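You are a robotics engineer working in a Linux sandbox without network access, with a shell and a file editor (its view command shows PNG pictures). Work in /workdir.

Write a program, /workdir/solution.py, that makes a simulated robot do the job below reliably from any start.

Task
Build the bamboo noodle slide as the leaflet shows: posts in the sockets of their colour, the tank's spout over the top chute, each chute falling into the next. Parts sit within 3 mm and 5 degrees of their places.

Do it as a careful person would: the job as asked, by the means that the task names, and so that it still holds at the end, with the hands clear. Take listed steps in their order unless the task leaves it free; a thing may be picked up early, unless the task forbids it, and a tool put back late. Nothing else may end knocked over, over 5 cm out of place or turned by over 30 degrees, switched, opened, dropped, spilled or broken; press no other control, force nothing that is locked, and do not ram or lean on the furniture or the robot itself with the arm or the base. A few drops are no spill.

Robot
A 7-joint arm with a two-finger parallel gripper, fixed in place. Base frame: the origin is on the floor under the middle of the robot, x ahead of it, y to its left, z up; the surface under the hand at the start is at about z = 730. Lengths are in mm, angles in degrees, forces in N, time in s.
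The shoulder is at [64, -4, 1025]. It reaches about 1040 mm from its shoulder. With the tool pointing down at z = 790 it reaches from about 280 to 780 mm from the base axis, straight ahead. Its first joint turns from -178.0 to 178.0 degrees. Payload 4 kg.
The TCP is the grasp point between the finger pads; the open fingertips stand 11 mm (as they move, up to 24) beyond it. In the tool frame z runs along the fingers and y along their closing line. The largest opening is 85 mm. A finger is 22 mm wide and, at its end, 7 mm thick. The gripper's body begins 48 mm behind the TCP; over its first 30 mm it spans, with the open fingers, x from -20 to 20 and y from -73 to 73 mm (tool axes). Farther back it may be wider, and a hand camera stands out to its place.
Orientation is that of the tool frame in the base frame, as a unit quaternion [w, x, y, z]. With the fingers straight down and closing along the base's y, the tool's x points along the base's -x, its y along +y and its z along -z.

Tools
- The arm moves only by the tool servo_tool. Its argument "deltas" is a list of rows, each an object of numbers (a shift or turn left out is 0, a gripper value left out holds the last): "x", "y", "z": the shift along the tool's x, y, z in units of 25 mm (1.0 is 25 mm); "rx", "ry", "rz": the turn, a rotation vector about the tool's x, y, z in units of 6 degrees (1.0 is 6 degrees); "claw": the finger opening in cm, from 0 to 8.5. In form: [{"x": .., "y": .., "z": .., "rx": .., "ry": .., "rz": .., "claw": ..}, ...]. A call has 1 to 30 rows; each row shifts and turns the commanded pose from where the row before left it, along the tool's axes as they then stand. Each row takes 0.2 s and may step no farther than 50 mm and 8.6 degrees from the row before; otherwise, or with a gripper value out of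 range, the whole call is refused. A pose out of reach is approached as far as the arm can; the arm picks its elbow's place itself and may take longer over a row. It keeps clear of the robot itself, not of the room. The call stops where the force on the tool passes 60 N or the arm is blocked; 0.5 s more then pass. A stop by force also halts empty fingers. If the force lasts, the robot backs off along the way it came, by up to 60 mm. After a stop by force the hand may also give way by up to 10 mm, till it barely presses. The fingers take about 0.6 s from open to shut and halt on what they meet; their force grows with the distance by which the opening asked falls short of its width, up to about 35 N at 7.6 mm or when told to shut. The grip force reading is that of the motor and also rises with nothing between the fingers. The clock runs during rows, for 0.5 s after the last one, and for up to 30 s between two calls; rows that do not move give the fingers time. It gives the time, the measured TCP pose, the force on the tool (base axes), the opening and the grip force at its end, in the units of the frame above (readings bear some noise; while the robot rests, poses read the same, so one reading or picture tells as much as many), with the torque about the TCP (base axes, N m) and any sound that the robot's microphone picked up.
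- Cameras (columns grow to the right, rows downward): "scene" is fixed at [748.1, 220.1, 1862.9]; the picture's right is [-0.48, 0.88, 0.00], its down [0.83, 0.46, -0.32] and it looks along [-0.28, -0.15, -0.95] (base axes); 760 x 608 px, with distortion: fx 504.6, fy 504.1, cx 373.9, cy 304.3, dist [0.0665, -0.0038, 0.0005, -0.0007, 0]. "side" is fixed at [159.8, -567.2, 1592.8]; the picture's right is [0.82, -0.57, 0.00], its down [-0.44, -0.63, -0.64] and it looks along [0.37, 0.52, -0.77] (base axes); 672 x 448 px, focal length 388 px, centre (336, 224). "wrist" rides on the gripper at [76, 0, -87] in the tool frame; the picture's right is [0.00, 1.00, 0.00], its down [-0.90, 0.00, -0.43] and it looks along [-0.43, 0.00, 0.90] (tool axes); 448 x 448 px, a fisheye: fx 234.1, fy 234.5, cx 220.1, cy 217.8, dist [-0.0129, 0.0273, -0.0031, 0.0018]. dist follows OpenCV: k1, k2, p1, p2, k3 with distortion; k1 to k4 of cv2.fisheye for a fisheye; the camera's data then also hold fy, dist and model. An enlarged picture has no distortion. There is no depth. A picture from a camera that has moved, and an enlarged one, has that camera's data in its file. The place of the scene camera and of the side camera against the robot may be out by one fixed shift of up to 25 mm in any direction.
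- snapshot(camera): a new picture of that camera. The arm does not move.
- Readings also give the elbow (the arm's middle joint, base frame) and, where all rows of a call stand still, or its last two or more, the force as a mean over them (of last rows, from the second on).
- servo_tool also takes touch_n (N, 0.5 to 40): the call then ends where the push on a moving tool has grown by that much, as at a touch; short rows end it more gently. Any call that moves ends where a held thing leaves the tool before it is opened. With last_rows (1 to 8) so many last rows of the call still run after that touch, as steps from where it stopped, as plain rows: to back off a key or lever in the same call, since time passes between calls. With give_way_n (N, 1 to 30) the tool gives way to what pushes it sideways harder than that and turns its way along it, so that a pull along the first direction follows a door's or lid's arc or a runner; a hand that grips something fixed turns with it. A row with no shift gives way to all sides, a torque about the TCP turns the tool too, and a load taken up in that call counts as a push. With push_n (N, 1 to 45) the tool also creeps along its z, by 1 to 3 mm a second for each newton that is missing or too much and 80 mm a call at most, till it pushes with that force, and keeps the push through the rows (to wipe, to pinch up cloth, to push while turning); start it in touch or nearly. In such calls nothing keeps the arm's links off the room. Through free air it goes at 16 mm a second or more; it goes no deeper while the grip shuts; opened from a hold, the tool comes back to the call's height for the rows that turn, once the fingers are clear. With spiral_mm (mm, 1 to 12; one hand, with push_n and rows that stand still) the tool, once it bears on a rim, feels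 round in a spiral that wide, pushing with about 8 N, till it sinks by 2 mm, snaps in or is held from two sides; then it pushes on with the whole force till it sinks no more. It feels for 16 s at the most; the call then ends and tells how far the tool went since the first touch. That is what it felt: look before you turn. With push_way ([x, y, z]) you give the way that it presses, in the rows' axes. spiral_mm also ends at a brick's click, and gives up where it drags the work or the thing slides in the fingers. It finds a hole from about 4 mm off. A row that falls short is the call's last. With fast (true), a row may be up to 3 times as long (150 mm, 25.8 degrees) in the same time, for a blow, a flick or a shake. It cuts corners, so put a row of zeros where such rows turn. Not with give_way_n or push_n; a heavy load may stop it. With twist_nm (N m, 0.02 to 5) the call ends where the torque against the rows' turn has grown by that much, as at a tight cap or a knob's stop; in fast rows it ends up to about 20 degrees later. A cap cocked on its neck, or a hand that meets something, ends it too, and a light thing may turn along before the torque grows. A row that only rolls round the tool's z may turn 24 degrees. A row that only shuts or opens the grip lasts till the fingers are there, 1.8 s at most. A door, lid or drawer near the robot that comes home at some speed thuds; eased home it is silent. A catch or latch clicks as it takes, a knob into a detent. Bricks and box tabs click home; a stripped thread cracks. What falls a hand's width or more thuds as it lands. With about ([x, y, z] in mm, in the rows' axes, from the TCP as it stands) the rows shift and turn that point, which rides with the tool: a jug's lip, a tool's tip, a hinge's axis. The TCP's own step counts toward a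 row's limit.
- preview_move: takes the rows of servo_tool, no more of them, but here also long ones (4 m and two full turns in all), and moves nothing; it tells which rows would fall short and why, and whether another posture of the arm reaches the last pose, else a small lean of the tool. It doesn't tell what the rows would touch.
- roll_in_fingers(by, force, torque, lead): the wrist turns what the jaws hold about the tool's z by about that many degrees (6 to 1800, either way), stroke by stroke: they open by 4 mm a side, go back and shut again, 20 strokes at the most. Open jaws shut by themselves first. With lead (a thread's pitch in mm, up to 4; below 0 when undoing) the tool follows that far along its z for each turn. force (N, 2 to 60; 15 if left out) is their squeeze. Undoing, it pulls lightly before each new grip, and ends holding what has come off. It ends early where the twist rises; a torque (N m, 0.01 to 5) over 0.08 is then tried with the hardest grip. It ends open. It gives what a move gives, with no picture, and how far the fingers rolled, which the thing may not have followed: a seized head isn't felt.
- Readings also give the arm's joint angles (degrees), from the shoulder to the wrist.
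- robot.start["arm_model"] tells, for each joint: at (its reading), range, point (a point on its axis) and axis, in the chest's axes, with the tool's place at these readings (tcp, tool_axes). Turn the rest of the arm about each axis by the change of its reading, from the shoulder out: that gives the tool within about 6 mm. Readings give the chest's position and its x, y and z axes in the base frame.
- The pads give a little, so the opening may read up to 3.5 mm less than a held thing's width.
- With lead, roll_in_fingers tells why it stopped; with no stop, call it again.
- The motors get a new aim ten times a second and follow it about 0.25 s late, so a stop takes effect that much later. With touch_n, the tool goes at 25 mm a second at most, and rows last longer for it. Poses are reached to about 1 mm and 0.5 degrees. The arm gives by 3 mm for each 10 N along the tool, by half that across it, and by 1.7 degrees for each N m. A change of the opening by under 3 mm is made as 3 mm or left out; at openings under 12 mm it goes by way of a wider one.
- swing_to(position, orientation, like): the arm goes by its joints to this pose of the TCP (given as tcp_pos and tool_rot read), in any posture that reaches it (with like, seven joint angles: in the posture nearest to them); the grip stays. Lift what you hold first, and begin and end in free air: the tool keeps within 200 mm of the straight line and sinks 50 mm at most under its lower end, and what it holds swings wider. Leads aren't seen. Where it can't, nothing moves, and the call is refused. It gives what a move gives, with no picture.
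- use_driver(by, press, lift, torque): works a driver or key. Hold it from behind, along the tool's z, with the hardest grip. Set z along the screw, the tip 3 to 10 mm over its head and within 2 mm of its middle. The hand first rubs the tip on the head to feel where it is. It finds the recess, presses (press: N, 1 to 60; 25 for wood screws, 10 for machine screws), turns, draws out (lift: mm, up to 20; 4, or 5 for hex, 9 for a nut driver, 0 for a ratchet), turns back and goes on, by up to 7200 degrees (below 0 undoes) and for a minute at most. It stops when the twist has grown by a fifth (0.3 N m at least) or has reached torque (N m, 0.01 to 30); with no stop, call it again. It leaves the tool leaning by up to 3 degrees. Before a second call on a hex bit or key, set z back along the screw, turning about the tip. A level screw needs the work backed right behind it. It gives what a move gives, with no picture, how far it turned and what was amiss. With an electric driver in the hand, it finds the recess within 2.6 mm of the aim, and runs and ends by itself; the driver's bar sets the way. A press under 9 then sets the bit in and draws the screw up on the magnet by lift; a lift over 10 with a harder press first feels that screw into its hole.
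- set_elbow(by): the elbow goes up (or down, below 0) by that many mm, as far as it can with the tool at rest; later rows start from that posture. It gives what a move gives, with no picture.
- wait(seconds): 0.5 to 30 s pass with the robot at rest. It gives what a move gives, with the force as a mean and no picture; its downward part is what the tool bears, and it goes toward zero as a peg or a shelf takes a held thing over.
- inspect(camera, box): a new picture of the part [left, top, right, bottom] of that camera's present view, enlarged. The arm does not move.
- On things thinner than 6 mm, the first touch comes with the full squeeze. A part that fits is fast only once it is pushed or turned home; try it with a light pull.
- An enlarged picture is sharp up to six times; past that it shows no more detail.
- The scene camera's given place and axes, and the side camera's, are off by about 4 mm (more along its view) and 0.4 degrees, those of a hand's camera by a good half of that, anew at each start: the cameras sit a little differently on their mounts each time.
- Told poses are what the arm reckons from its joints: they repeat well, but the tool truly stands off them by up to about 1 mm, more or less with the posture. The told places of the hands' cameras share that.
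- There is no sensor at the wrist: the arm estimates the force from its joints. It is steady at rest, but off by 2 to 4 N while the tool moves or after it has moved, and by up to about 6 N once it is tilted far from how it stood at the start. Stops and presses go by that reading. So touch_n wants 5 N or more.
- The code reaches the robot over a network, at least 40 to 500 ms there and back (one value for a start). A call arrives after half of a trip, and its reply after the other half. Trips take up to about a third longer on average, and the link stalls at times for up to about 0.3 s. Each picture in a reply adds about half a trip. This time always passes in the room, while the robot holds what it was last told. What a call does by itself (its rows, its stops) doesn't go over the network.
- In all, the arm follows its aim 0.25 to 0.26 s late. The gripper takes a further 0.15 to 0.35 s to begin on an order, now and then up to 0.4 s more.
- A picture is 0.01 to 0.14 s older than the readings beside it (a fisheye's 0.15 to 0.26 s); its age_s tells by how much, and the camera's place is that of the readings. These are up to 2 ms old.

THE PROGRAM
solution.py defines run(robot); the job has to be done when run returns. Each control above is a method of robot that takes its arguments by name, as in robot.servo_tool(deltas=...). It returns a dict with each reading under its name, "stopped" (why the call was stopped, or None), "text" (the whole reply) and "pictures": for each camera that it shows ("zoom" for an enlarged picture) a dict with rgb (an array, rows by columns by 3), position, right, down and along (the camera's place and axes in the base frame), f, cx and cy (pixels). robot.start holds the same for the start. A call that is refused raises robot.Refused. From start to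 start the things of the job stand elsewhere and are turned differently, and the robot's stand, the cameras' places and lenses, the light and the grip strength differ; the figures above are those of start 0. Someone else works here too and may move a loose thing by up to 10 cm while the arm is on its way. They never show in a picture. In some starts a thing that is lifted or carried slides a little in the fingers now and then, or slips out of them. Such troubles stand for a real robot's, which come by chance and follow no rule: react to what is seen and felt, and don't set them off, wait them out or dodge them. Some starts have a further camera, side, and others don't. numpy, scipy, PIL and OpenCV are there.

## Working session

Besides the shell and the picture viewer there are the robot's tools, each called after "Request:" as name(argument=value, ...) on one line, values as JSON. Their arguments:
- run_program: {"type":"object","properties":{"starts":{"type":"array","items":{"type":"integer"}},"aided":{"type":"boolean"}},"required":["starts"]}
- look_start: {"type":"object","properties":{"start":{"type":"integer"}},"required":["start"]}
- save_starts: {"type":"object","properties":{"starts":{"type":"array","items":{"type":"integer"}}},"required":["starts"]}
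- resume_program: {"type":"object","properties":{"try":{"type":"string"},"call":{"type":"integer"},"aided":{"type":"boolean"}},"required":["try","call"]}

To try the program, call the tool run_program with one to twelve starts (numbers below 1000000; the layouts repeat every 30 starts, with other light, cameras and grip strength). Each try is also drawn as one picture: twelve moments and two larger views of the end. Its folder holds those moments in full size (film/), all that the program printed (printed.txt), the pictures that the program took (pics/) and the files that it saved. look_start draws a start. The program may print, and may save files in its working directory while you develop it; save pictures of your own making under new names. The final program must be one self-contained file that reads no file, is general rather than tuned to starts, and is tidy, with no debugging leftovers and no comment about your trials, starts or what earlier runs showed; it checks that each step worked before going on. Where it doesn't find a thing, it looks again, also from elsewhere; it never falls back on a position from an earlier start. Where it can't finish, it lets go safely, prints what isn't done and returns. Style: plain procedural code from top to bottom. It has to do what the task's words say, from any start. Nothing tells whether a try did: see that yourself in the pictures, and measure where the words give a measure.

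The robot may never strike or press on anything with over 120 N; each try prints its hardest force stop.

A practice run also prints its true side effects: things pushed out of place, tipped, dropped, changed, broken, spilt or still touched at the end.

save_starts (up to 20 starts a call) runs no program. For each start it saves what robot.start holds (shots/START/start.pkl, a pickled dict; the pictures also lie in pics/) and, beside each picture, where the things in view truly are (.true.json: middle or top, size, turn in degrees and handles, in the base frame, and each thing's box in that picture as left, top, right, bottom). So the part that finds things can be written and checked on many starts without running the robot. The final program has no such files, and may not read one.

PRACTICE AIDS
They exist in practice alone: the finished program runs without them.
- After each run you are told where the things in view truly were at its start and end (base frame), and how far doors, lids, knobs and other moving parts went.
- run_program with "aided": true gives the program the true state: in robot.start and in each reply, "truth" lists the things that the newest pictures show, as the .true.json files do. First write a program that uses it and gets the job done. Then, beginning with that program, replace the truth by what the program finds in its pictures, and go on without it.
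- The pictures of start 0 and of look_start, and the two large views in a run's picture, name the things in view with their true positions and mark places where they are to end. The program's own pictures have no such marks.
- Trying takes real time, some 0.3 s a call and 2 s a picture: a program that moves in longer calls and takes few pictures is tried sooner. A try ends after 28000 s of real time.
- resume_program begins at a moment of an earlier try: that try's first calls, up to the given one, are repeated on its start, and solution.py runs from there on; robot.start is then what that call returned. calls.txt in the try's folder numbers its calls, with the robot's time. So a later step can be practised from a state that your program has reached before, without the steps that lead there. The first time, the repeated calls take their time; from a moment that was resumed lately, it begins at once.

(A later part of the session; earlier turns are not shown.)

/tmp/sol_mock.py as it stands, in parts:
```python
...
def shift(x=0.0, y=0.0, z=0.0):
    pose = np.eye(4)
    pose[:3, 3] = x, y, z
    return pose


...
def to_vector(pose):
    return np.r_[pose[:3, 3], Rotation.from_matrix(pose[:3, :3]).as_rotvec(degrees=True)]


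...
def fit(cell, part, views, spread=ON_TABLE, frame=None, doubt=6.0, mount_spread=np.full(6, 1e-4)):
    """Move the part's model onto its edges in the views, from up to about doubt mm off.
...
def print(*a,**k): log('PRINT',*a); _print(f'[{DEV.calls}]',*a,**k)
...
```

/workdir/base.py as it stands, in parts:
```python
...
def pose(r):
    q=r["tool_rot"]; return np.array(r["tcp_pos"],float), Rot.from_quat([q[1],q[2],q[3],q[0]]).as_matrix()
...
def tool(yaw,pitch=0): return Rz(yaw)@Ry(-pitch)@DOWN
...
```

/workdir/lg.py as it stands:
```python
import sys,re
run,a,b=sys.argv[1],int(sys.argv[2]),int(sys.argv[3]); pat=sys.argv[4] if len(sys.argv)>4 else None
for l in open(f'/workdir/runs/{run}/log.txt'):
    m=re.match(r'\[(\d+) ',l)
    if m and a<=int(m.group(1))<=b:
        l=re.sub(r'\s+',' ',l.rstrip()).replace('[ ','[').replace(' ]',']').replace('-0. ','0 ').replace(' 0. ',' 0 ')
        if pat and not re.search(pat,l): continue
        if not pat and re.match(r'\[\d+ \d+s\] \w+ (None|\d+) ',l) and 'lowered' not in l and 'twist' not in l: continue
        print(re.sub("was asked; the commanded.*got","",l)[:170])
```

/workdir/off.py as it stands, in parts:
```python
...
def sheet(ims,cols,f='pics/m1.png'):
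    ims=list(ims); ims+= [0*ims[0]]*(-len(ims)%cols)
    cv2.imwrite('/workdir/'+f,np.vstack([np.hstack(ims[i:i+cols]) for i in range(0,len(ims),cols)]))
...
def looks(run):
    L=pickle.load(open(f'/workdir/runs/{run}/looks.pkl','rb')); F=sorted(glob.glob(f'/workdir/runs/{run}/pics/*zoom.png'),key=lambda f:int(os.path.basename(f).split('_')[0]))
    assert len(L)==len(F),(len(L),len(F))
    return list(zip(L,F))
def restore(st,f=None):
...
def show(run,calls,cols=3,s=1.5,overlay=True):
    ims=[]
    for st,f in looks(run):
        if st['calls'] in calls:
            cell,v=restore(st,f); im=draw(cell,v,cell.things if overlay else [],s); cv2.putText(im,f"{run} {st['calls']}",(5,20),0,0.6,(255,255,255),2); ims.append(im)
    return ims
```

```bash
cd /workdir; awk '$1>=715 && $1<=780' runs/016_start0/trace.txt | cut -c1-170; echo; awk '$1>=820 && $1<=842' runs/016_start0/trace.txt | cut -c1-170; cat runs/016_start0/printed.txt | tail -30
```

```text
715 wait [538.0, 179.3, 995.8] [1.7, -1.0, -0.3] 43.5 0.0 [20.0, 29.7, -0.9, 76.1, 0.6, 74.3, 6.4] 
716 inspect None None None None None [155, 142, 285, 273]
717 servo_tool [538.0, 179.4, 995.9] [1.8, -0.9, -0.2] 43.5 0.0 [20.0, 29.6, -0.9, 76.1, 0.6, 74.3, 6.4] 
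718 servo_tool [537.7, 179.1, 1030.7] [1.6, -0.2, -0.3] 43.5 0.1 [20.0, 28.5, -0.9, 71.5, 0.6, 80.0, 6.4] 
719 swing_to [389.8, 323.3, 1031.3] [1.5, 0.2, -0.3] 43.5 0.2 [43.6, 21.8, -1.3, 82.0, 0.8, 76.1, -1.0] 
720 wait [390.2, 323.1, 1031.1] [1.5, 0.2, -0.3] 43.5 0.0 [43.5, 21.8, -1.3, 82.0, 0.8, 76.1, -0.9] 
721 inspect None None None None None [64, 64, 384, 384]
722 servo_tool [390.1, 323.6, 922.5] [0.9, 0.1, -0.5] 43.5 0.0 [42.8, 27.8, -1.9, 93.9, 0.8, 58.5, -0.9] 
723 wait [389.9, 323.7, 922.9] [1.0, 0.3, -0.4] 43.5 0.1 [42.8, 27.7, -1.9, 94.0, 0.7, 58.5, -0.9] 
724 inspect None None None None None [162, 149, 281, 268]
725 servo_tool [390.3, 323.7, 893.0] [1.4, -0.3, 0.2] 43.2 0.0 [42.8, 30.1, -1.9, 96.4, 0.9, 53.7, -1.0] 
726 wait [390.2, 324.0, 893.4] [1.4, -0.2, 0.2] 43.2 0.0 [42.8, 30.0, -1.9, 96.4, 0.9, 53.7, -1.0] 
727 servo_tool [390.6, 323.2, 862.6] [2.3, 0.7, -0.1] 43.2 0.0 [42.7, 32.7, -2.0, 98.6, 1.1, 48.9, -1.0] 
728 servo_tool [390.5, 323.1, 862.5] [2.2, 0.7, 0.2] 29.5 35.3 [42.7, 32.7, -1.9, 98.6, 1.1, 48.9, -1.0] 
729 servo_tool [391.0, 323.5, 898.3] [0.9, -0.4, -2.0] 29.5 34.7 [42.6, 29.6, -2.2, 95.9, 1.0, 54.6, -1.0] 
730 wait [390.9, 323.5, 897.9] [0.9, -0.5, -2.0] 29.5 34.8 [42.6, 29.7, -2.2, 96.0, 1.0, 54.5, -1.0] 
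731 inspect None None None None None [127, 161, 311, 345]
732 servo_tool [389.3, 323.2, 1144.2] [1.8, 2.1, -1.9] 29.5 34.7 [42.5, 20.8, -3.1, 62.8, 1.4, 96.4, -1.0] 
733 swing_to [519.7, 10.4, 1144.1] [1.3, -0.1, -1.6] 29.5 34.8 [1.7, 20.4, 0.8, 63.2, -0.2, 96.3, 26.6] 
734 wait [519.7, 10.7, 1144.0] [1.4, 0.3, -1.7] 29.5 34.7 [1.8, 20.4, 0.8, 63.2, -0.2, 96.3, 26.6] 
735 inspect None None None None None [64, 64, 384, 384]
736 servo_tool [517.9, 10.2, 935.2] [2.2, -0.8, -0.1] 29.5 34.7 [1.2, 26.3, 0.1, 93.7, 0.1, 60.1, 26.6] 
737 wait [518.0, 10.1, 935.5] [2.2, -0.8, -0.2] 29.5 35.2 [1.2, 26.3, 0.1, 93.6, 0.1, 60.3, 26.6] 
738 inspect None None None None None [128, 161, 312, 345]
739 wait [518.1, 10.1, 935.5] [2.2, -0.9, -0.1] 29.5 35.6 [1.2, 26.3, 0.1, 93.6, 0.1, 60.3, 26.6] 
740 inspect None None None None None [124, 94, 214, 184]
741 servo_tool [517.9, 10.0, 1051.9] [2.1, 0.2, -1.9] 29.5 34.6 [1.2, 20.8, 0.0, 79.5, 0.1, 79.8, 26.5] 
742 swing_to [531.3, 3.3, 1051.9] [1.0, 0.8, -2.5] 29.5 34.8 [-18.7, 10.8, -2.0, 102.3, -33.1, 54.5, 76.2] 
743 wait [531.3, 3.3, 1051.7] [1.0, 0.7, -2.3] 29.5 34.6 [-18.7, 10.8, -2.0, 102.3, -33.1, 54.5, 76.2] 
744 inspect None None None None None [64, 64, 384, 384]
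745 servo_tool [531.9, 2.7, 947.5] [1.6, -1.0, -2.1] 29.5 35.0 [-19.4, 18.9, -2.8, 113.8, -44.8, 38.8, 93.0] 
746 wait [531.8, 2.7, 948.0] [1.5, -1.2, -2.0] 29.5 34.6 [-19.4, 18.8, -2.7, 113.8, -44.7, 38.8, 92.9] 
747 inspect None None None None None [175, 215, 266, 306]
748 wait [531.8, 2.7, 947.9] [1.5, -1.0, -2.0] 29.5 35.2 [-19.4, 18.9, -2.8, 113.8, -44.7, 38.8, 92.9] 
749 inspect None None None None None [131, 172, 221, 262]
750 servo_tool [532.0, 2.9, 1065.1] [3.0, -0.5, -2.7] 29.5 35.3 [-16.7, 9.9, 0.5, 100.8, -33.2, 56.5, 75.3] 
751 swing_to [514.5, 7.9, 1064.7] [1.5, 0.9, 0.6] 29.5 34.9 [0.7, 19.1, 0.3, 79.8, -0.5, 80.0, 27.2] 
752 wait [514.6, 8.0, 1064.4] [2.2, 0.3, -0.5] 29.5 34.3 [0.9, 19.4, 0.3, 79.3, -0.3, 80.6, 27.0] 
753 inspect None None None None None [64, 64, 384, 384]
754 servo_tool [514.6, 8.1, 960.0] [0.5, 0.1, 0.7] 29.5 35.0 [0.5, 23.5, -0.1, 93.1, -0.5, 62.3, 27.3] 
755 wait [514.6, 8.1, 960.8] [0.9, 0.0, 0.4] 29.5 34.9 [0.5, 23.5, -0.1, 93.1, -0.5, 62.4, 27.3] 
756 inspect None None None None None [146, 153, 293, 300]
757 wait [514.6, 8.1, 960.7] [0.8, 0.0, 0.4] 29.5 35.1 [0.5, 23.5, -0.1, 93.1, -0.5, 62.4, 27.3] 
758 inspect None None None None None [128, 93, 218, 183]
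759 servo_tool [514.0, 7.7, 1072.0] [2.1, 0.7, 0.1] 29.5 34.9 [0.4, 19.0, -0.1, 78.5, -0.4, 81.4, 27.1] 
760 swing_to [527.7, 23.9, 1072.1] [0.9, -1.0, -1.7] 19.5 34.9 [3.0, 21.6, 0.1, 74.6, 0.2, 83.6, -5.1] 
761 wait [527.7, 23.9, 1072.3] [0.9, -1.1, -1.5] 19.5 35.2 [3.0, 21.6, 0.1, 74.6, 0.2, 83.6, -5.1] 
762 inspect None None None None None [64, 64, 384, 384]
763 servo_tool [527.7, 24.5, 966.7] [2.1, 0.5, -0.5] 19.5 34.5 [3.0, 25.5, 0.0, 88.6, 0.2, 65.9, -5.7] 
764 wait [527.5, 24.7, 967.0] [2.1, 0.3, -0.5] 19.5 34.8 [3.0, 25.5, 0.0, 88.6, 0.2, 66.0, -5.7] 
765 inspect None None None None None [148, 153, 292, 297]
766 wait [527.5, 24.7, 966.9] [2.3, 0.4, -0.6] 19.5 35.0 [3.0, 25.5, 0.0, 88.6, 0.2, 66.0, -5.7] 
767 inspect None None None None None [130, 126, 220, 216]
768 wait [527.5, 24.7, 966.9] [1.9, 0.5, -0.6] 19.5 34.7 [3.0, 25.5, 0.0, 88.6, 0.2, 66.0, -5.7] 
769 servo_tool [527.2, 24.9, 1186.8] [1.5, -0.3, -1.4] 19.5 34.6 [3.4, 23.1, 0.6, 51.3, 0.0, 105.7, -5.5] 
770 swing_to [428.9, 284.6, 1186.6] [2.8, -0.7, 0.6] 19.5 35.1 [35.7, 22.4, -2.8, 52.4, 0.7, 104.7, 7.0] 
771 wait [429.2, 284.4, 1186.3] [2.7, -0.7, 0.5] 19.5 35.0 [35.7, 22.5, -2.8, 52.4, 0.7, 104.7, 7.0] 
772 inspect None None None None None [64, 64, 384, 384]
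773 servo_tool [428.9, 283.9, 938.5] [0.6, 0.6, 1.0] 19.5 34.9 [35.7, 26.7, -2.1, 92.5, 0.6, 60.4, 7.3] 
774 wait [428.9, 284.1, 939.3] [0.7, 0.5, 1.0] 19.5 34.6 [35.7, 26.6, -2.1, 92.4, 0.6, 60.5, 7.3] 
775 inspect None None None None None [154, 152, 288, 286]
776 servo_tool [418.9, 358.9, 938.5] [2.6, 0.3, -1.3] 19.5 34.5 [43.0, 31.8, -2.6, 83.5, 1.2, 64.3, -1.0] 
777 servo_tool [418.5, 359.0, 922.4] [2.4, -0.4, 0.3] 19.5 34.7 [43.5, 32.9, -2.4, 84.8, 1.6, 62.1, -1.5] 
778 wait [418.6, 358.9, 922.8] [2.3, -0.5, 0.3] 19.5 35.0 [43.4, 32.9, -2.4, 84.8, 1.6, 62.1, -1.5] 
779 servo_tool [419.5, 358.9, 904.3] [1.7, -0.6, 5.6] 19.5 34.6 [42.9, 34.1, -2.7, 86.4, 1.3, 59.1, -1.1] 
780 wait [419.6, 358.9, 904.3] [1.9, -0.7, 5.2] 19.5 34.5 [42.8, 34.1, -2.8, 86.4, 1.3, 59.1, -1.0] 

820 inspect None None None None None [64, 64, 384, 384]
821 servo_tool [420.0, 359.5, 922.1] [1.3, 0.3, -0.4] 42.8 0.0 [43.6, 33.5, -2.1, 83.9, 1.3, 63.0, -0.5] 
822 wait [420.0, 359.6, 922.9] [1.3, 0.3, -0.5] 42.8 0.0 [43.6, 33.4, -2.1, 83.9, 1.3, 63.0, -0.5] 
823 inspect None None None None None [161, 148, 279, 267]
824 servo_tool [420.3, 360.5, 892.7] [0.8, 0.2, 0.8] 42.8 0.1 [43.7, 35.5, -2.0, 86.3, 1.4, 58.5, -1.1] 
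825 wait [420.1, 360.3, 893.0] [1.2, 0.0, 1.0] 42.8 0.2 [43.6, 35.4, -2.0, 86.4, 1.4, 58.4, -1.1] 
826 servo_tool [420.3, 360.9, 862.8] [0.6, 0.3, 0.5] 42.8 0.1 [43.8, 37.5, -1.8, 88.9, 1.6, 53.4, -1.8] 
827 servo_tool [420.3, 360.9, 862.7] [0.5, 0.3, 0.9] 29.5 34.6 [43.8, 37.5, -1.9, 88.9, 1.6, 53.4, -1.7] 
828 servo_tool [420.3, 360.6, 898.3] [2.5, -0.3, -0.4] 25.2 17.1 [43.7, 34.8, -2.0, 86.4, 1.6, 58.6, -1.7] 
829 wait [420.3, 360.4, 898.3] [2.5, -0.4, 0.2] 24.8 35.1 [43.7, 34.8, -2.0, 86.5, 1.6, 58.6, -1.7] 
830 inspect None None None None None [130, 163, 312, 345]
831 servo_tool [420.5, 359.9, 1144.4] [1.4, -0.1, -1.7] 24.8 34.8 [43.4, 28.3, -2.8, 51.0, 1.3, 100.5, -0.8] 
832 swing_to [539.2, 9.9, 1144.3] [2.3, 0.2, -0.9] 24.8 34.9 [0.8, 23.2, -0.4, 59.1, 0.3, 97.3, 41.4] 
833 wait [539.0, 10.3, 1145.1] [2.0, 0.2, -1.4] 24.8 34.7 [0.6, 23.4, -0.5, 58.6, -0.1, 97.8, 41.6] 
834 inspect None None None None None [64, 64, 384, 384]
835 servo_tool [540.2, 10.4, 940.1] [2.1, 0.9, 9.2] 19.5 34.9 [0.3, 28.3, -1.3, 89.3, 0.7, 61.9, 41.1] 
836 wait [540.1, 10.4, 940.1] [2.4, 0.8, 8.9] 19.5 34.5 [0.3, 28.3, -1.3, 89.4, 0.7, 61.8, 41.1] 
837 inspect None None None None None [129, 163, 311, 345]
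838 wait [540.2, 10.4, 940.1] [2.2, 0.9, 8.9] 19.5 34.8 [0.3, 28.3, -1.3, 89.4, 0.7, 61.8, 41.1] 
839 inspect None None None None None [123, 98, 213, 188]
840 servo_tool [533.5, 84.2, 934.4] [1.3, -0.9, -0.6] 20.0 34.5 [8.5, 29.1, -2.2, 89.1, 1.3, 61.8, 31.7] 
841 servo_tool [535.5, 85.2, 919.2] [2.8, -0.5, 9.5] 20.0 34.9 [8.4, 30.0, -2.3, 90.7, 1.2, 58.7, 31.7] 
842 wait [535.6, 85.3, 919.1] [2.8, -0.3, 9.6] 20.0 35.1 [8.4, 30.1, -2.3, 90.7, 1.2, 58.7, 31.7] 
[60] Looking again, since the cup isn't where it was.
[193] Looking again, since the tub doesn't sit right.
[258] Looking again, since the sieve doesn't sit right.
[562] Looking again, since the chute doesn't go in.
[618] Looking again, since the chute isn't where it was.
[767] Looking again, since the blue doesn't go in.
[873] Looking again, since the blue doesn't go in.
[989] Looking again, since no blue is to be seen.
[1055] Looking again, since no blue is to be seen.
[1119] Looking again, since no blue is to be seen.
[1184] Looking again, since no blue is to be seen.
[1248] Looking again, since no blue is to be seen.
[1248] Not done: blue (step 13), chute (step 14), tank (step 15), lid (step 16), flag (step 17)
```

```bash
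cd /workdir; python lg.py 016_start0 0 2000 'STEP|gripped|slip|lowered|PRINT|SOUND|ASIDE' | cut -c1-150
```

```text
[52 95s] ==== STEP 0 cup real 155
[60 139s] PRINT Looking again, since the cup isn't where it was.
[93 179s] ==== STEP 0 cup real 217
[104 199s] gripped 52.8 off [0.14 0.35 -0.3 -0.11 0 -0.34] j3 -0.1
[107 201s] slip [1.16 -0.03 0.01 0 0.19 -0.] 52.8
[117 214s] slip [1.48 -0.07 -0.19 0.01 -0.38 -0.] 52.8
[123 231s] lowered 0.43 off [3.29 -2.49 -0.41 0.23 1.83 -0.88] force [0.8 0.9 2.7] j3 -0.3
[127 235s] ==== STEP 1 cup real 283
[139 251s] gripped 53.5 off [-0.1 -0.6 0.2 0.39 -0.27 -0.02] j3 1.0
[142 254s] slip [2.18 0.09 -1.69 0.01 1.12 0.] 53.5
[151 266s] slip [0.48 -0.11 -0.29 0 0.24 -0.] 53.2
[156 275s] lowered -0.48 off [-0.08 1.09 0.48 0.08 0.02 0.39] force [0.2 -2.3 7.7] j3 -0.8
[160 280s] ==== STEP 2 tub real 333
[172 298s] gripped 5.5 off [0.67 -0.21 0.3 0.04 0.11 -0.07] j3 1.6
[175 300s] slip [-0.14 -0.04 0.85 -0.33 0.15 0.] 5.5
[184 311s] slip [-0.53 -0.36 1.23 -0.36 0.06 -0.] 5.5
[189 319s] lowered 0.56 off [-0.38 0.54 -0.56 -0.67 0.72 -0.1] force [-0.8 -0.6 9.9] j3 -7.4
[193 324s] PRINT Looking again, since the tub doesn't sit right.
[226 365s] ==== STEP 2 tub real 420
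[226 365s] ==== STEP 3 sieve real 420
[237 384s] gripped 9.2 off [0.38 -0.3 0.2 0.1 -0.13 0.02] j3 0.5
[240 386s] slip [0.51 -0.47 0.43 -0.21 0.27 0.] 9.2
[249 398s] slip [0.83 -0.78 0.19 0.35 0.23 0.] 9.2
[254 408s] lowered 0.51 off [-0.5 -0.09 -0.51 0 0.26 -0.03] force [-2.1 0.1 7.7] j3 -1.6
[258 413s] PRINT Looking again, since the sieve doesn't sit right.
[291 453s] ==== STEP 3 sieve real 514
[303 476s] gripped 10.0 off [-0.25 0.25 -0.67 0.05 -0.39 0.28] j3 1.1
[306 479s] slip [0.15 -0.39 0.8 0.11 0.31 -0.] 10.0
[315 491s] slip [-1.05 0.05 0.05 -0.33 0.47 -0.01] 10.0
[321 515s] lowered 0.76 off [-3.27 1.64 -0.74 0.92 -0.31 1.31] force [0.3 1.4 0.] j3 5.4
[325 520s] ==== STEP 4 red real 595
[337 537s] gripped 29.2 off [0.68 0.01 1.1 -0.16 0.02 -0.06] j3 -0.4
[340 540s] slip [-2.98 -0.19 1.42 0.02 0.13 0.01] 29.2
[350 553s] slip [-2.68 -0.01 0.34 0 -0.3 0.] 29.2
[356 568s] lowered -1.37 off [-2.34 -1.41 1.36 0.22 -0.77 -0.28] force [0.1 -0.7 0.4] j3 -0.6
[360 572s] ==== STEP 5 red real 652
[373 592s] gripped 29.5 off [-0.39 0.13 0.18 0.27 -0.32 -0.15] j3 -2.5
[376 595s] slip [-0.8 -0.06 1.6 0 0.13 0.] 29.5
[386 609s] slip [-1.92 -0.17 1.82 0.02 -0.07 -0.01] 29.5
[391 619s] lowered -1.74 off [0.78 1.31 1.61 -0.12 0.03 -0.35] force [3. 1.1 5.5] j3 1.5
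[395 624s] ==== STEP 6 chute real 703
[408 644s] gripped 45.5 off [-0.37 0.01 -0.4 0.13 0.22 0.21] j3 -0.1
[411 646s] slip [-0.17 0.1 0.63 0 -0.01 -0.02] 45.5
[421 661s] slip [0.33 -0.55 0.54 0.01 0.01 -0.04] 45.5
[426 670s] lowered -0.13 off [1.78 -0.32 0.13 0.1 0.1 0.14] force [0.9 3.6 10.1] j3 -2.6
[430 675s] ==== STEP 7 yellow real 751
[442 694s] gripped 30.0 off [-0.49 -0.55 -0.1 0.26 -0.02 -0.2] j3 -1.5
[445 696s] slip [0.34 -0.08 0.67 -0.03 -0.17 -0.] 30.0
[455 708s] slip [0.24 -0.01 0.13 -0.06 -0.33 -0.] 30.0
[460 718s] lowered -0.55 off [1.46 -0.62 0.56 0.3 0.12 -0.25] force [4.1 1. 5.9] j3 0.1
[464 722s] ==== STEP 8 yellow real 792
[477 742s] gripped 30.0 off [0.13 -0.28 0.38 -0.05 0.02 -0.07] j3 -2.2
[480 745s] slip [-0.28 0.03 0.22 -0.08 -0.29 0.07] 30.0
[490 760s] slip [-1.87 0.07 0.55 -0.08 -0.05 0.06] 30.0
[496 776s] lowered -1.59 off [-1.86 -2.15 2.02 -0.82 -0.89 -0.14] force [2.9 1.3 0.4] j3 0.4
[500 780s] ==== STEP 9 chute real 842
[513 802s] gripped 45.5 off [-0.57 -0.11 0.3 0 0 0.08] j3 1.4
[516 804s] slip [0.55 0.43 -0.92 0 -0.64 0.22] 45.5
[526 820s] slip [9.99 0.04 13.94 0.03 -13.9 0.37] 45.5
[531 824s] slip [9.43 0.21 13.79 0.01 -13.92 0.26] 45.5
[537 851s] lowered 12.54 off [3.13 0.42 -12.14 -0.18 0.45 0.15] force [1.7 -0.2 5.9] j3 -4.9
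[543 856s] slip [9.57 -0.07 13.73 0.04 -14.21 0.28] 45.5
[549 882s] lowered 12.43 off [3.79 0.76 -11.86 0 0.62 -1.02] force [2. 0.7 6.4] j3 -5.0
[555 887s] slip [10.55 0.12 13.54 0.01 -14.7 0.21] 45.5
[561 912s] lowered 12.55 off [3.65 1.09 -12.02 0.08 0.36 0.05] force [0.9 0.7 7.4] j3 -4.5
[562 914s] PRINT Looking again, since the chute doesn't go in.
[562 914s] PUT ASIDE
[571 928s] slip [10.54 -0.36 13.12 0.05 -14.74 0.14] 45.5
[576 936s] lowered 0.19 off [-0.4 0.32 -0.3 -0.18 -0.03 -0.12] force [-0.4 2.9 6.5] j3 -3.1
[611 982s] ==== STEP 9 chute real 1040
[618 999s] PRINT Looking again, since the chute isn't where it was.
[650 1040s] ==== STEP 9 chute real 1083
[661 1063s] gripped 45.2 off [-0.02 0.64 0.3 -0.41 -0.24 0.01] j3 -1.5
[664 1066s] slip [0.3 -0.27 -2.36 0 -1.89 -0.27] 45.2
[673 1079s] slip [-0.19 0.08 -0.09 0.01 -0.02 0.3] 45.2
[678 1088s] lowered -0.23 off [0.31 -0.28 0.23 0.13 0.1 -0.05] force [1.7 2.1 8.4] j3 0.1
[682 1093s] ==== STEP 10 white real 1127
[695 1110s] gripped 29.2 off [-0.07 0.23 -0.2 0.31 0.15 0.12] j3 -2.3
[698 1112s] slip [-1.35 -0.13 1.16 -0.05 0.08 0.] 29.2
[707 1122s] slip [-1.19 -0.02 1.02 -0.13 0.02 0.] 29.2
[712 1134s] lowered -1.29 off [0.21 0.5 1.28 -0.21 -0.12 0.4] force [0.6 -0.6 3.1] j3 -0.8
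[716 1138s] ==== STEP 11 blue real 1172
[728 1152s] gripped 29.5 off [-0.43 0.53 0.5 0.19 -0.17 0.04] j3 -1.9
[731 1155s] slip [0.43 0 -0.5 0 0.17 0.] 29.5
[740 1167s] slip [2.62 -0.04 15.54 -0.01 -31.71 -0.02] 29.5
[749 1179s] slip [5.21 -0.21 24.86 0.06 -0.93 -0.03] 29.5
[758 1191s] slip [1.51 -0.4 31.87 0.2 -0.13 -0.02] 29.5
[767 1201s] slip [1.66 0.32 41.36 -0.27 -0.4 0.01] 19.5
[767 1201s] PRINT Looking again, since the blue doesn't go in.
[767 1201s] PUT ASIDE
[775 1213s] slip [1.6 -0.03 42.09 -0.09 -0.33 -0.01] 19.5
[780 1221s] lowered -0.78 off [0.78 0.41 0.78 0.35 0.1 0.22] force [1.9 -0.7 5.2] j3 -2.8
[815 1265s] ==== STEP 11 blue real 1299
[827 1287s] gripped 29.5 off [0.28 -0.38 0.3 -0.09 0.21 0.48] j3 -1.9
[830 1289s] slip [-0.28 0 -0.3 0 -0.21 -0.] 24.8
[839 1301s] slip [-0.28 0 -0.3 0 -0.21 -0.] 19.5
[845 1327s] lowered 34.74 off [5.68 -0.65 -34.72 -0.81 0.94 -3.42] force [2.5 0.7 8.] j3 -3.6
[851 1332s] slip [-0.28 0 -0.3 0 -0.21 0.] 20.0
[857 1358s] lowered 35.08 off [8.12 0.68 -35.05 0.05 0.91 0.53] force [0.7 2.6 7.2] j3 -3.7
[863 1363s] slip [5.21 -0.18 14.69 0 -29.6 -0.01] 20.0
[873 1376s] slip [-7.2 -0.02 14.63 0 -80.27 -0.01] 19.5
[873 1376s] PRINT Looking again, since the blue doesn't go in.
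[873 1376s] PUT ASIDE
[883 1398s] slip [-7.2 0 14.63 0 -80.27 -0.] 19.5
[888 1407s] lowered -4.07 off [-3.99 0.24 0.86 0.17 0.11 0.18] force [1.7 3. -2.7] j3 4.3
[889 1408s] SOUND heard: thud
[956 1500s] ==== STEP 11 blue real 1607
[968 1532s] gripped 30.0 off [-0.2 0.13 -0.02 -0.28 0.08 -0.09] j3 0.2
[971 1534s] slip [0.02 0.19 0.59 -0.06 -0.63 0.11] 30.0
[980 1547s] slip [-1.05 0.09 1.52 0.07 -0.2 -0.13] 30.0
[985 1556s] lowered -0.61 off [0.19 -0.83 0.58 0.41 0.15 -0.41] force [2.8 2.2 6.3] j3 -1.8
[989 1561s] ==== STEP 12 blue real 1662
[989 1561s] PRINT Looking again, since no blue is to be seen.
[1055 1646s] ==== STEP 12 blue real 1751
[1055 1646s] PRINT Looking again, since no blue is to be seen.
[1119 1741s] ==== STEP 12 blue real 1843
[1119 1741s] PRINT Looking again, since no blue is to be seen.
[1184 1834s] ==== STEP 12 blue real 1926
[1184 1834s] PRINT Looking again, since no blue is to be seen.
[1248 1927s] ==== STEP 12 blue real 2019
[1248 1927s] PRINT Looking again, since no blue is to be seen.
[1248 1927s] PRINT Not done: blue (step 13), chute (step 14), tank (step 15), lid (step 16), flag (step 17)
```

```bash
cd /workdir; nproc; free -g | head -2; for r in 012_start0 012_start2 012_start7 012_start13 013_start0 013_start2 014_start0 014_start2 014_start3 014_start7; do echo "== $r"; ls runs/$r | tr '\n' ' ' | cut -c1-100; echo; grep -h -i -E "Looking again|Not done|built" runs/$r/printed.txt | cut -c1-110 | head -8; done
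```

```text
2
               total        used        free      shared  buff/cache   available
Mem:               3           0           3           0           0           3
== 012_start0
calls.txt film film.png found.pkl pics printed.txt solution.py 

== 012_start2
calls.txt film film.png found.pkl pics printed.txt solution.py 

== 012_start7
calls.txt film film.png found.pkl pics printed.txt solution.py 

== 012_start13
calls.txt film film.png found.pkl pics printed.txt solution.py 

== 013_start0
calls.txt film film.png looks.pkl pics printed.txt solution.py state00.pkl state01.pkl state02.pkl s

== 013_start2
calls.txt film film.png looks.pkl pics printed.txt solution.py state00.pkl 

== 014_start0
calls.txt film film.png log.txt looks.pkl pics printed.txt solution.py state_1002.pkl state_1052.pkl

== 014_start2
calls.txt film film.png log.txt looks.pkl pics printed.txt solution.py state_127.pkl state_219.pkl s

== 014_start3
calls.txt film film.png log.txt looks.pkl pics printed.txt solution.py state_113.pkl state_144.pkl s

== 014_start7
calls.txt film film.png log.txt looks.pkl pics printed.txt solution.py state_1036.pkl state_1133.pkl
```

```bash
cd /workdir; cat > t_held.py <<'E'
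from off import *
L=looks('016_start0')
for st,f in L:
    if st['calls'] in (731,735,738,747,753,756,765,830,837,698,971,445,340):
        cell,v=restore(st,f); part=cell.held
        grip=inv(cell.grasp.pose); out=[]
        t=time.time()
        for slide in (0,8,16,24,32,40,48):
            part.pose=shift(z=-slide)@cell.tool@grip
            for d in (8,2): fit(cell,part,[v],np.array([4,0.15,4,0.1,4,0.2]),cell.tool,d)
            s=to_vector(inv(cell.tool)@part.pose@cell.grasp.pose)
            out.append(f"{part.score:.2f}/{part.edges}:{s[0]:.0f},{s[2]:.0f},{s[4]:.0f}")
        print(st['calls'],part.kind,' '.join(out),round(time.time()-t,2))
E
python t_held.py
```

```text
340 red 0.38/110:-3,2,0 0.37/112:-5,4,2 0.22/117:-5,13,-5 0.06/121:3,24,1 0.07/117:4,34,1 0.07/120:-2,41,-1 0.06/124:-4,45,-1 1.1
445 yellow 0.57/153:0,1,-0 0.56/154:-0,2,0 0.30/156:-3,14,-2 0.21/152:0,20,-5 0.15/172:-1,34,0 0.18/168:0,41,-1 0.17/174:-2,44,1 0.56
698 white 0.55/220:-1,1,0 0.47/223:-4,8,0 0.40/223:-4,14,-0 0.29/217:-0,21,-2 0.24/219:2,34,-3 0.26/227:1,42,-1 0.30/227:1,48,-2 0.56
731 blue 0.19/171:2,3,3 0.24/172:3,12,2 0.32/172:4,19,0 0.68/184:2,31,-0 0.68/184:2,31,-0 0.68/185:1,32,-0 0.33/189:-3,49,-0 0.54
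735 blue 0.21/169:-0,5,3 0.27/168:1,15,2 0.35/172:1,22,1 0.40/178:-0,28,1 0.53/180:-0,34,-0 0.53/181:-2,37,0 0.50/171:-1,45,-1 1.07
738 blue 0.16/167:1,1,5 0.21/176:-1,13,4 0.25/174:2,21,1 0.29/180:0,27,1 0.51/182:2,31,-0 0.51/182:2,31,-0 0.28/187:-1,46,-1 0.92
747 blue 0.15/54:-0,1,-2 0.16/51:-3,6,1 0.14/53:-5,14,4 0.10/63:-9,20,3 0.09/74:-11,29,4 0.07/88:-19,34,1 0.03/103:-26,40,-0 0.56
753 blue 0.22/170:-3,4,4 0.31/170:-2,12,3 0.38/170:-1,22,2 0.51/171:-1,27,1 0.56/178:-1,36,0 0.58/179:-2,37,1 0.51/170:-1,46,-1 1.09
756 blue 0.20/124:-2,2,5 0.20/139:-1,10,5 0.22/160:0,20,2 0.52/180:1,32,-0 0.53/180:1,32,-0 0.53/180:1,32,-0 0.27/181:-0,44,-1 1.0
765 blue 0.15/111:-1,1,3 0.18/138:4,11,2 0.18/135:0,17,4 0.23/142:1,23,3 0.28/153:4,33,-0 0.47/165:2,41,-0 0.46/165:2,41,-0 0.94
830 blue 0.09/164:2,2,3 0.19/168:4,11,4 0.22/169:2,16,4 0.18/170:1,26,2 0.19/173:-0,34,-0 0.18/177:-2,37,0 0.13/182:-4,47,-2 0.56
837 blue 0.17/147:2,-1,3 0.22/147:2,7,3 0.20/150:1,16,2 0.21/154:2,26,-0 0.35/157:0,37,-1 0.36/156:-0,37,-1 0.34/168:-4,44,-0 0.91
971 blue 0.51/178:0,1,-1 0.45/178:-0,5,-1 0.40/184:-3,13,0 0.14/182:12,21,1 0.16/188:13,28,0 0.19/193:16,35,-2 0.17/194:15,44,-2 0.44
```

```bash
cd /workdir; for r in 014_start0 014_start2 014_start3 014_start7; do echo "== $r"; python lg.py $r 0 3000 'STEP|PRINT|SOUND|left the|slip' | cut -c1-110 | head -60; done
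```

```text
== 014_start0
[52 94s] ==== STEP 0 cup real 125
[84 168s] ==== STEP 1 cup real 172
[114 210s] ==== STEP 2 tub real 209
[144 250s] ==== STEP 3 sieve real 247
[175 293s] ==== STEP 4 red real 284
[206 337s] ==== STEP 5 red real 324
[265 420s] PRINT Step 6: the red doesn't go in.
[304 477s] ==== STEP 5 red real 455
[333 520s] ==== STEP 6 chute real 493
[392 606s] PRINT Step 7: the chute doesn't go in.
[430 662s] ==== STEP 6 chute real 609
[488 748s] PRINT Step 7: the chute doesn't go in.
[528 804s] ==== STEP 6 chute real 732
[557 847s] ==== STEP 7 yellow real 785
[588 892s] ==== STEP 8 yellow real 843
[620 941s] ==== STEP 9 chute real 903
[651 989s] ==== STEP 10 white real 959
[682 1028s] ==== STEP 11 blue real 1005
[712 1068s] ==== STEP 12 blue real 1045
[744 1117s] ==== STEP 13 chute real 1097
[796 1192s] ==== STEP 14 tank real 1182
[826 1236s] ==== STEP 15 lid real 1233
[857 1277s] PRINT Step 16: the lid doesn't sit right.
[890 1315s] ==== STEP 15 lid real 1306
[918 1352s] ==== STEP 16 flag real 1340
[952 1412s] ==== STEP 16 flag real 1393
[969 1435s] PRINT Step 17: the flag doesn't sit right.
[1002 1478s] ==== STEP 16 flag real 1444
[1019 1506s] PRINT Step 17: the flag doesn't sit right.
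[1052 1547s] ==== STEP 16 flag real 1494
[1069 1573s] PRINT Step 17: the flag doesn't sit right.
[1102 1612s] ==== STEP 16 flag real 1542
[1102 1612s] PRINT open: []
== 014_start2
[53 97s] ==== STEP 0 cup real 131
[85 173s] ==== STEP 1 cup real 181
[94 184s] PRINT Step 2: the cup isn't where it was.
[127 223s] ==== STEP 1 cup real 222
[148 261s] PRINT Step 2: the cup is held too awry.
[219 363s] ==== STEP 1 cup real 347
[219 363s] PRINT Step 2: no cup is to be seen.
[283 448s] ==== STEP 1 cup real 416
[283 448s] PRINT Step 2: no cup is to be seen.
[348 533s] ==== STEP 1 cup real 490
[348 533s] PRINT Step 2: no cup is to be seen.
[412 619s] ==== STEP 1 cup real 566
[412 619s] PRINT Step 2: no cup is to be seen.
[476 706s] ==== STEP 1 cup real 632
[476 706s] PRINT Step 2: no cup is to be seen.
[540 793s] ==== STEP 1 cup real 703
[540 793s] PRINT Step 2: no cup is to be seen.
[604 882s] ==== STEP 1 cup real 789
[604 882s] PRINT Step 2: no cup is to be seen.
[669 971s] ==== STEP 1 cup real 886
[669 971s] PRINT Step 2: no cup is to be seen.
[669 971s] PRINT open: [1, 2, 3, 4, 5, 6, 7, 8, 9, 10, 11, 12, 13, 14, 15, 16]
== 014_start3
[53 114s] ==== STEP 0 cup real 132
[83 196s] ==== STEP 1 cup real 186
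[113 247s] ==== STEP 2 tub real 228
[144 302s] ==== STEP 3 sieve real 276
[157 325s] stop servo_tool stopped in row 3: the held thing left the tool; the commanded pose is now the measu
[157 325s] PRINT Step 4: the hand met something.
[193 384s] ==== STEP 3 sieve real 335
[208 414s] stop servo_tool stopped in row 7: the held thing left the tool; the commanded pose is now the measu
[208 414s] SOUND heard: thud
[208 414s] PRINT Step 4: the hand met something.
[245 476s] ==== STEP 3 sieve real 400
[257 500s] stop servo_tool stopped in row 3: the held thing left the tool; the commanded pose is now the measu
[257 500s] PRINT Step 4: the hand met something.
[295 568s] ==== STEP 3 sieve real 462
[324 622s] ==== STEP 4 red real 506
[356 680s] ==== STEP 5 red real 550
[388 747s] ==== STEP 6 chute real 597
[420 808s] PRINT Step 7: the chute doesn't sit right.
[453 861s] ==== STEP 6 chute real 680
[508 963s] PRINT Step 7: the chute doesn't go in.
[546 1032s] ==== STEP 6 chute real 854
[582 1098s] PRINT Step 7: the red isn't in its place.
[620 1166s] ==== STEP 6 chute real 1005
[641 1206s] PRINT Step 7: the red isn't in its place.
[679 1275s] ==== STEP 6 chute real 1094
[700 1316s] PRINT Step 7: the red isn't in its place.
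[738 1384s] ==== STEP 6 chute real 1190
[759 1425s] PRINT Step 7: the red isn't in its place.
[797 1495s] ==== STEP 6 chute real 1286
[818 1538s] PRINT Step 7: the red isn't in its place.
[818 1538s] PRINT open: [6, 7, 8, 9, 10, 11, 12, 13, 14, 15, 16]
== 014_start7
[52 102s] ==== STEP 0 cup real 127
[84 181s] ==== STEP 1 cup real 179
[115 226s] ==== STEP 2 tub real 216
[145 269s] ==== STEP 3 sieve real 254
[161 292s] stop servo_tool stopped in row 1: the held thing left the tool; the commanded pose is now the measu
[161 292s] PRINT Step 4: the hand met something.
[198 344s] ==== STEP 3 sieve real 313
[227 394s] ==== STEP 4 red real 363
[267 456s] ==== STEP 5 red real 416
[294 501s] ==== STEP 5 red real 454
[355 588s] ==== STEP 6 chute real 539
[414 685s] PRINT Step 7: the chute doesn't go in.
[454 745s] ==== STEP 6 chute real 661
[511 836s] PRINT Step 7: the chute doesn't go in.
[551 896s] ==== STEP 6 chute real 809
[608 987s] PRINT Step 7: the chute doesn't go in.
[648 1047s] ==== STEP 6 chute real 990
[705 1139s] PRINT Step 7: the chute doesn't go in.
[745 1198s] ==== STEP 6 chute real 1139
[802 1289s] PRINT Step 7: the chute doesn't go in.
[842 1352s] ==== STEP 6 chute real 1285
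[899 1443s] PRINT Step 7: the chute doesn't go in.
[939 1504s] ==== STEP 6 chute real 1407
[996 1596s] PRINT Step 7: the chute doesn't go in.
[1036 1656s] ==== STEP 6 chute real 1523
[1093 1748s] PRINT Step 7: the chute doesn't go in.
[1133 1808s] ==== STEP 6 chute real 1641
[1190 1900s] PRINT Step 7: the chute doesn't go in.
[1190 1900s] PRINT open: [6, 7, 8, 9, 10, 11, 12, 13, 14, 15, 16]
```

```bash
cd /workdir; awk '$1>=513 && $1<=538' runs/016_start0/trace.txt | cut -c1-150; python - <<'E'
from off import *
sheet(show('016_start0',(516,521,524,526,533,535),s=1.0,overlay=False),3)
print([st['calls'] for st,f in looks('016_start0') if 510<st['calls']<545])
E
```

```text
513 servo_tool [592.7, 390.3, 772.3] [1.6, -0.3, -0.1] 45.5 34.8 [36.6, 63.2, 1.4, 51.8, -1.3, 65.1, -125.3] 
514 servo_tool [592.6, 390.3, 808.3] [1.7, 0.1, -1.9] 45.5 34.7 [36.7, 60.7, 1.6, 50.4, -1.5, 69.0, -125.2] 
515 wait [592.7, 390.4, 807.4] [1.7, 0.2, -2.1] 45.5 34.5 [36.7, 60.7, 1.6, 50.4, -1.5, 68.9, -125.2] 
516 inspect None None None None None [80, 48, 360, 328]
517 servo_tool [592.5, 390.3, 1003.6] [1.9, 0.8, -1.7] 45.5 34.7 [36.7, 56.6, 3.0, 22.9, -2.5, 100.6, -125.5] 
518 swing_to [601.5, 74.0, 1030.3] [1.5, -0.2, -1.8] 45.5 34.9 [7.6, 33.5, 0.0, 63.1, -0.1, 83.1, -53.5] 
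519 swing_to [404.0, -130.8, 1004.0] [2.5, 1.0, -1.7] 45.5 34.8 [-22.5, 10.5, -1.5, 103.0, -0.1, 65.9, 18.9] 
520 wait [404.2, -130.7, 1003.8] [2.5, 0.9, -1.7] 45.5 34.5 [-22.5, 10.5, -1.5, 102.9, -0.1, 65.9, 18.9] 
521 inspect None None None None None [64, 64, 384, 384]
522 servo_tool [403.9, -129.4, 932.8] [1.8, 1.2, -1.7] 45.5 34.6 [-21.9, 15.4, -1.3, 111.4, 0.4, 52.5, 18.3] 
523 wait [404.1, -129.7, 933.3] [2.0, 0.8, -1.7] 45.5 34.4 [-21.9, 15.4, -1.3, 111.3, 0.4, 52.5, 18.3] 
524 inspect None None None None None [82, 48, 362, 328]
525 wait [404.1, -129.7, 933.3] [2.0, 0.8, -1.8] 45.5 34.8 [-21.9, 15.4, -1.3, 111.3, 0.4, 52.5, 18.3] 
526 inspect None None None None None [50, 35, 323, 308]
527 servo_tool [392.5, -130.7, 945.5] [0.8, -0.2, -2.2] 45.5 35.3 [-28.4, 6.1, -2.1, 122.8, -8.3, 38.9, 30.1] 
528 wait [392.5, -130.5, 945.3] [1.1, -0.2, -2.2] 45.5 34.9 [-28.3, 6.1, -2.1, 122.7, -8.2, 39.0, 30.0] 
529 inspect None None None None None [82, 48, 362, 328]
530 wait [392.5, -130.5, 945.9] [1.4, 0.3, -1.6] 45.5 34.8 [-28.3, 6.1, -2.1, 122.6, -8.2, 39.1, 30.0] 
531 inspect None None None None None [50, 35, 330, 315]
532 servo_tool [440.9, -71.3, 945.8] [1.4, -0.5, -1.5] 45.5 35.1 [-17.8, 9.3, -5.4, 118.9, -2.9, 38.1, 12.7] 
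533 servo_tool [440.5, -72.1, 929.0] [1.8, 0.1, -2.0] 45.5 35.2 [-17.9, 10.9, -5.4, 120.8, -3.0, 34.6, 13.0] 
534 wait [440.6, -72.1, 929.3] [1.8, 0.2, -2.0] 45.5 34.8 [-17.9, 10.9, -5.4, 120.8, -3.0, 34.6, 13.0] 
535 servo_tool [441.9, -73.0, 911.4] [0.7, -0.8, -1.3] 45.5 34.4 [-17.5, 12.9, -5.2, 122.7, -2.7, 30.3, 12.7] 
536 servo_tool [441.2, -72.5, 911.2] [1.9, -0.1, 5.7] 45.5 34.9 [-17.0, 12.8, -4.9, 122.8, -2.4, 30.3, 12.2] 
537 wait [441.2, -72.5, 911.1] [1.7, -0.2, 5.9] 45.5 35.2 [-17.1, 12.8, -4.9, 122.8, -2.5, 30.3, 12.2] 
538 servo_tool [439.7, -71.4, 941.9] [2.1, -0.3, -2.2] 45.5 35.1 [-17.3, 9.7, -5.0, 119.2, -2.6, 37.7, 12.6] 
[516, 521, 524, 526, 529, 531, 541, 543]
```

```bash
cd /workdir; python - <<'E'
from off import *
sheet(show('016_start0',(516,524,531),s=1.2,overlay=False)+show('016_start0',(529,531,543),s=1.2,overlay=True),3)
E
python lg.py 016_start0 520 562 | cut -c1-150
```

```text
[521 816s] fit board 0.71 n627 d [-0.46 -0.85 0 0 0 0.1] at [431.66 52.69 730.]
[521 816s] fit lid 0.82 n132 d [0.15 -0.21 0 0 0 0.] at [342.41 -296.7 730.]
[526 820s] fits chute 0.66 n352 d [6.27 -0.31 -14.62 0.51 13.25 -0.42] at [404.63 -129.91 878.01]
[526 820s] slip [9.99 0.04 13.94 0.03 -13.9 0.37] 45.5
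[526 820s] OFFSET 0.9992082853256854 -2.2916332172790006
[526 820s] fit board 0.63 n1023 d [-0.39 -0.43 -0.32 -0.01 0 0.04] at [431.73 53.1 729.68]
[526 820s] fit yellow 0.47 n263 d [-0.37 -0.54 0.05 0.02 -0.03 -0.] at [501.33 -75.32 749.74]
[526 820s] fit yellow 0.54 n274 d [0.27 -0.46 0.02 -0.04 0.11 0.] at [401.92 -71.3 749.72]
[531 824s] fits chute 0.65 n362 d [-0.59 -0.18 0.01 0.04 0.02 -0.25] at [404.61 -131.21 892.1]
[531 824s] slip [9.43 0.21 13.79 0.01 -13.92 0.26] 45.5
[531 824s] OFFSET 2.4996303045199078 0.04299233333645479
[531 824s] fit board 0.65 n1175 d [-0.94 0 -0.18 -0.01 0 0.05] at [431.18 53.53 729.82]
[531 824s] fit yellow 0.62 n240 d [-0.27 -0.65 -0.03 -0.01 -0.08 -0.] at [500.95 -75.02 749.8]
[531 824s] fit yellow 0.39 n259 d [0.05 -0.26 0.03 -0.01 0.02 0.] at [401.25 -70.64 749.88]
[535 832s] stop servo_tool stopped in row 10: the force on the tool changed [0.7, -0.8, -1.3] [441.9, -73.0, 911.4]
[536 850s] SPIRAL clock: 849.5 | tcp_pos: [441.2, -72.5, 911.2] [1.9, -0.1, 5.7] [441.2, -72.5, 911.2]
[537 851s] lowered 12.54 off [3.13 0.42 -12.14 -0.18 0.45 0.15] force [1.7 -0.2 5.9] j3 -4.9
[543 856s] fits chute 0.65 n359 d [0.05 0.08 0.09 0.08 0.29 -0.28] at [403.63 -129.68 888.]
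[543 856s] slip [9.57 -0.07 13.73 0.04 -14.21 0.28] 45.5
[543 856s] OFFSET 1.5565959265144769 -1.9562742960941182
[543 856s] fit board 0.64 n1147 d [-0.85 0.1 -0.11 0 0.01 0.1] at [431.28 53.63 729.89]
[543 856s] fit yellow 0.62 n232 d [-0.13 -0.38 -0.04 -0.03 -0.08 -0.] at [501.31 -74.59 749.86]
[543 856s] fit yellow 0.39 n253 d [-0.36 -0.1 0.06 -0.01 0.02 -0.] at [401.07 -70.41 749.96]
[547 863s] stop servo_tool stopped in row 11: the force on the tool changed [1.2, 0.7, 0.3] [441.1, -74.8, 911.0]
[548 880s] SPIRAL clock: 880.4 | tcp_pos: [440.8, -74.7, 910.9] [2.1, 0.6, 5.9] [440.8, -74.7, 910.9]
[549 882s] lowered 12.43 off [3.79 0.76 -11.86 0 0.62 -1.02] force [2. 0.7 6.4] j3 -5.0
[555 887s] fits chute 0.65 n363 d [0.78 -0.16 0.41 0.06 0.49 -0.2] at [401.88 -129.67 888.17]
[555 887s] slip [10.55 0.12 13.54 0.01 -14.7 0.21] 45.5
[555 887s] OFFSET 2.4445981484195105 0.5233926754778879
[555 887s] fit board 0.65 n1154 d [-0.85 0.04 -0.18 -0.01 0.01 0.08] at [431.27 53.57 729.82]
[555 887s] fit yellow 0.61 n245 d [-0.17 -0.28 -0.04 0 -0.08 -0.] at [501.21 -74.56 749.79]
[555 887s] fit yellow 0.38 n249 d [-0.4 -0.23 0.03 -0.02 0.02 -0.] at [400.96 -70.59 749.86]
[559 894s] stop servo_tool stopped in row 10: the force on the tool changed [-0.2, -0.3, -1.4] [441.1, -71.6, 910.8]
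[560 911s] SPIRAL clock: 911.4 | tcp_pos: [440.3, -72.5, 910.4] [0.9, 0.7, 7.4] [440.3, -72.5, 910.4]
[561 912s] lowered 12.55 off [3.65 1.09 -12.02 0.08 0.36 0.05] force [0.9 0.7 7.4] j3 -4.5
[562 914s] PRINT Looking again, since the chute doesn't go in.
[562 914s] PUT ASIDE
```

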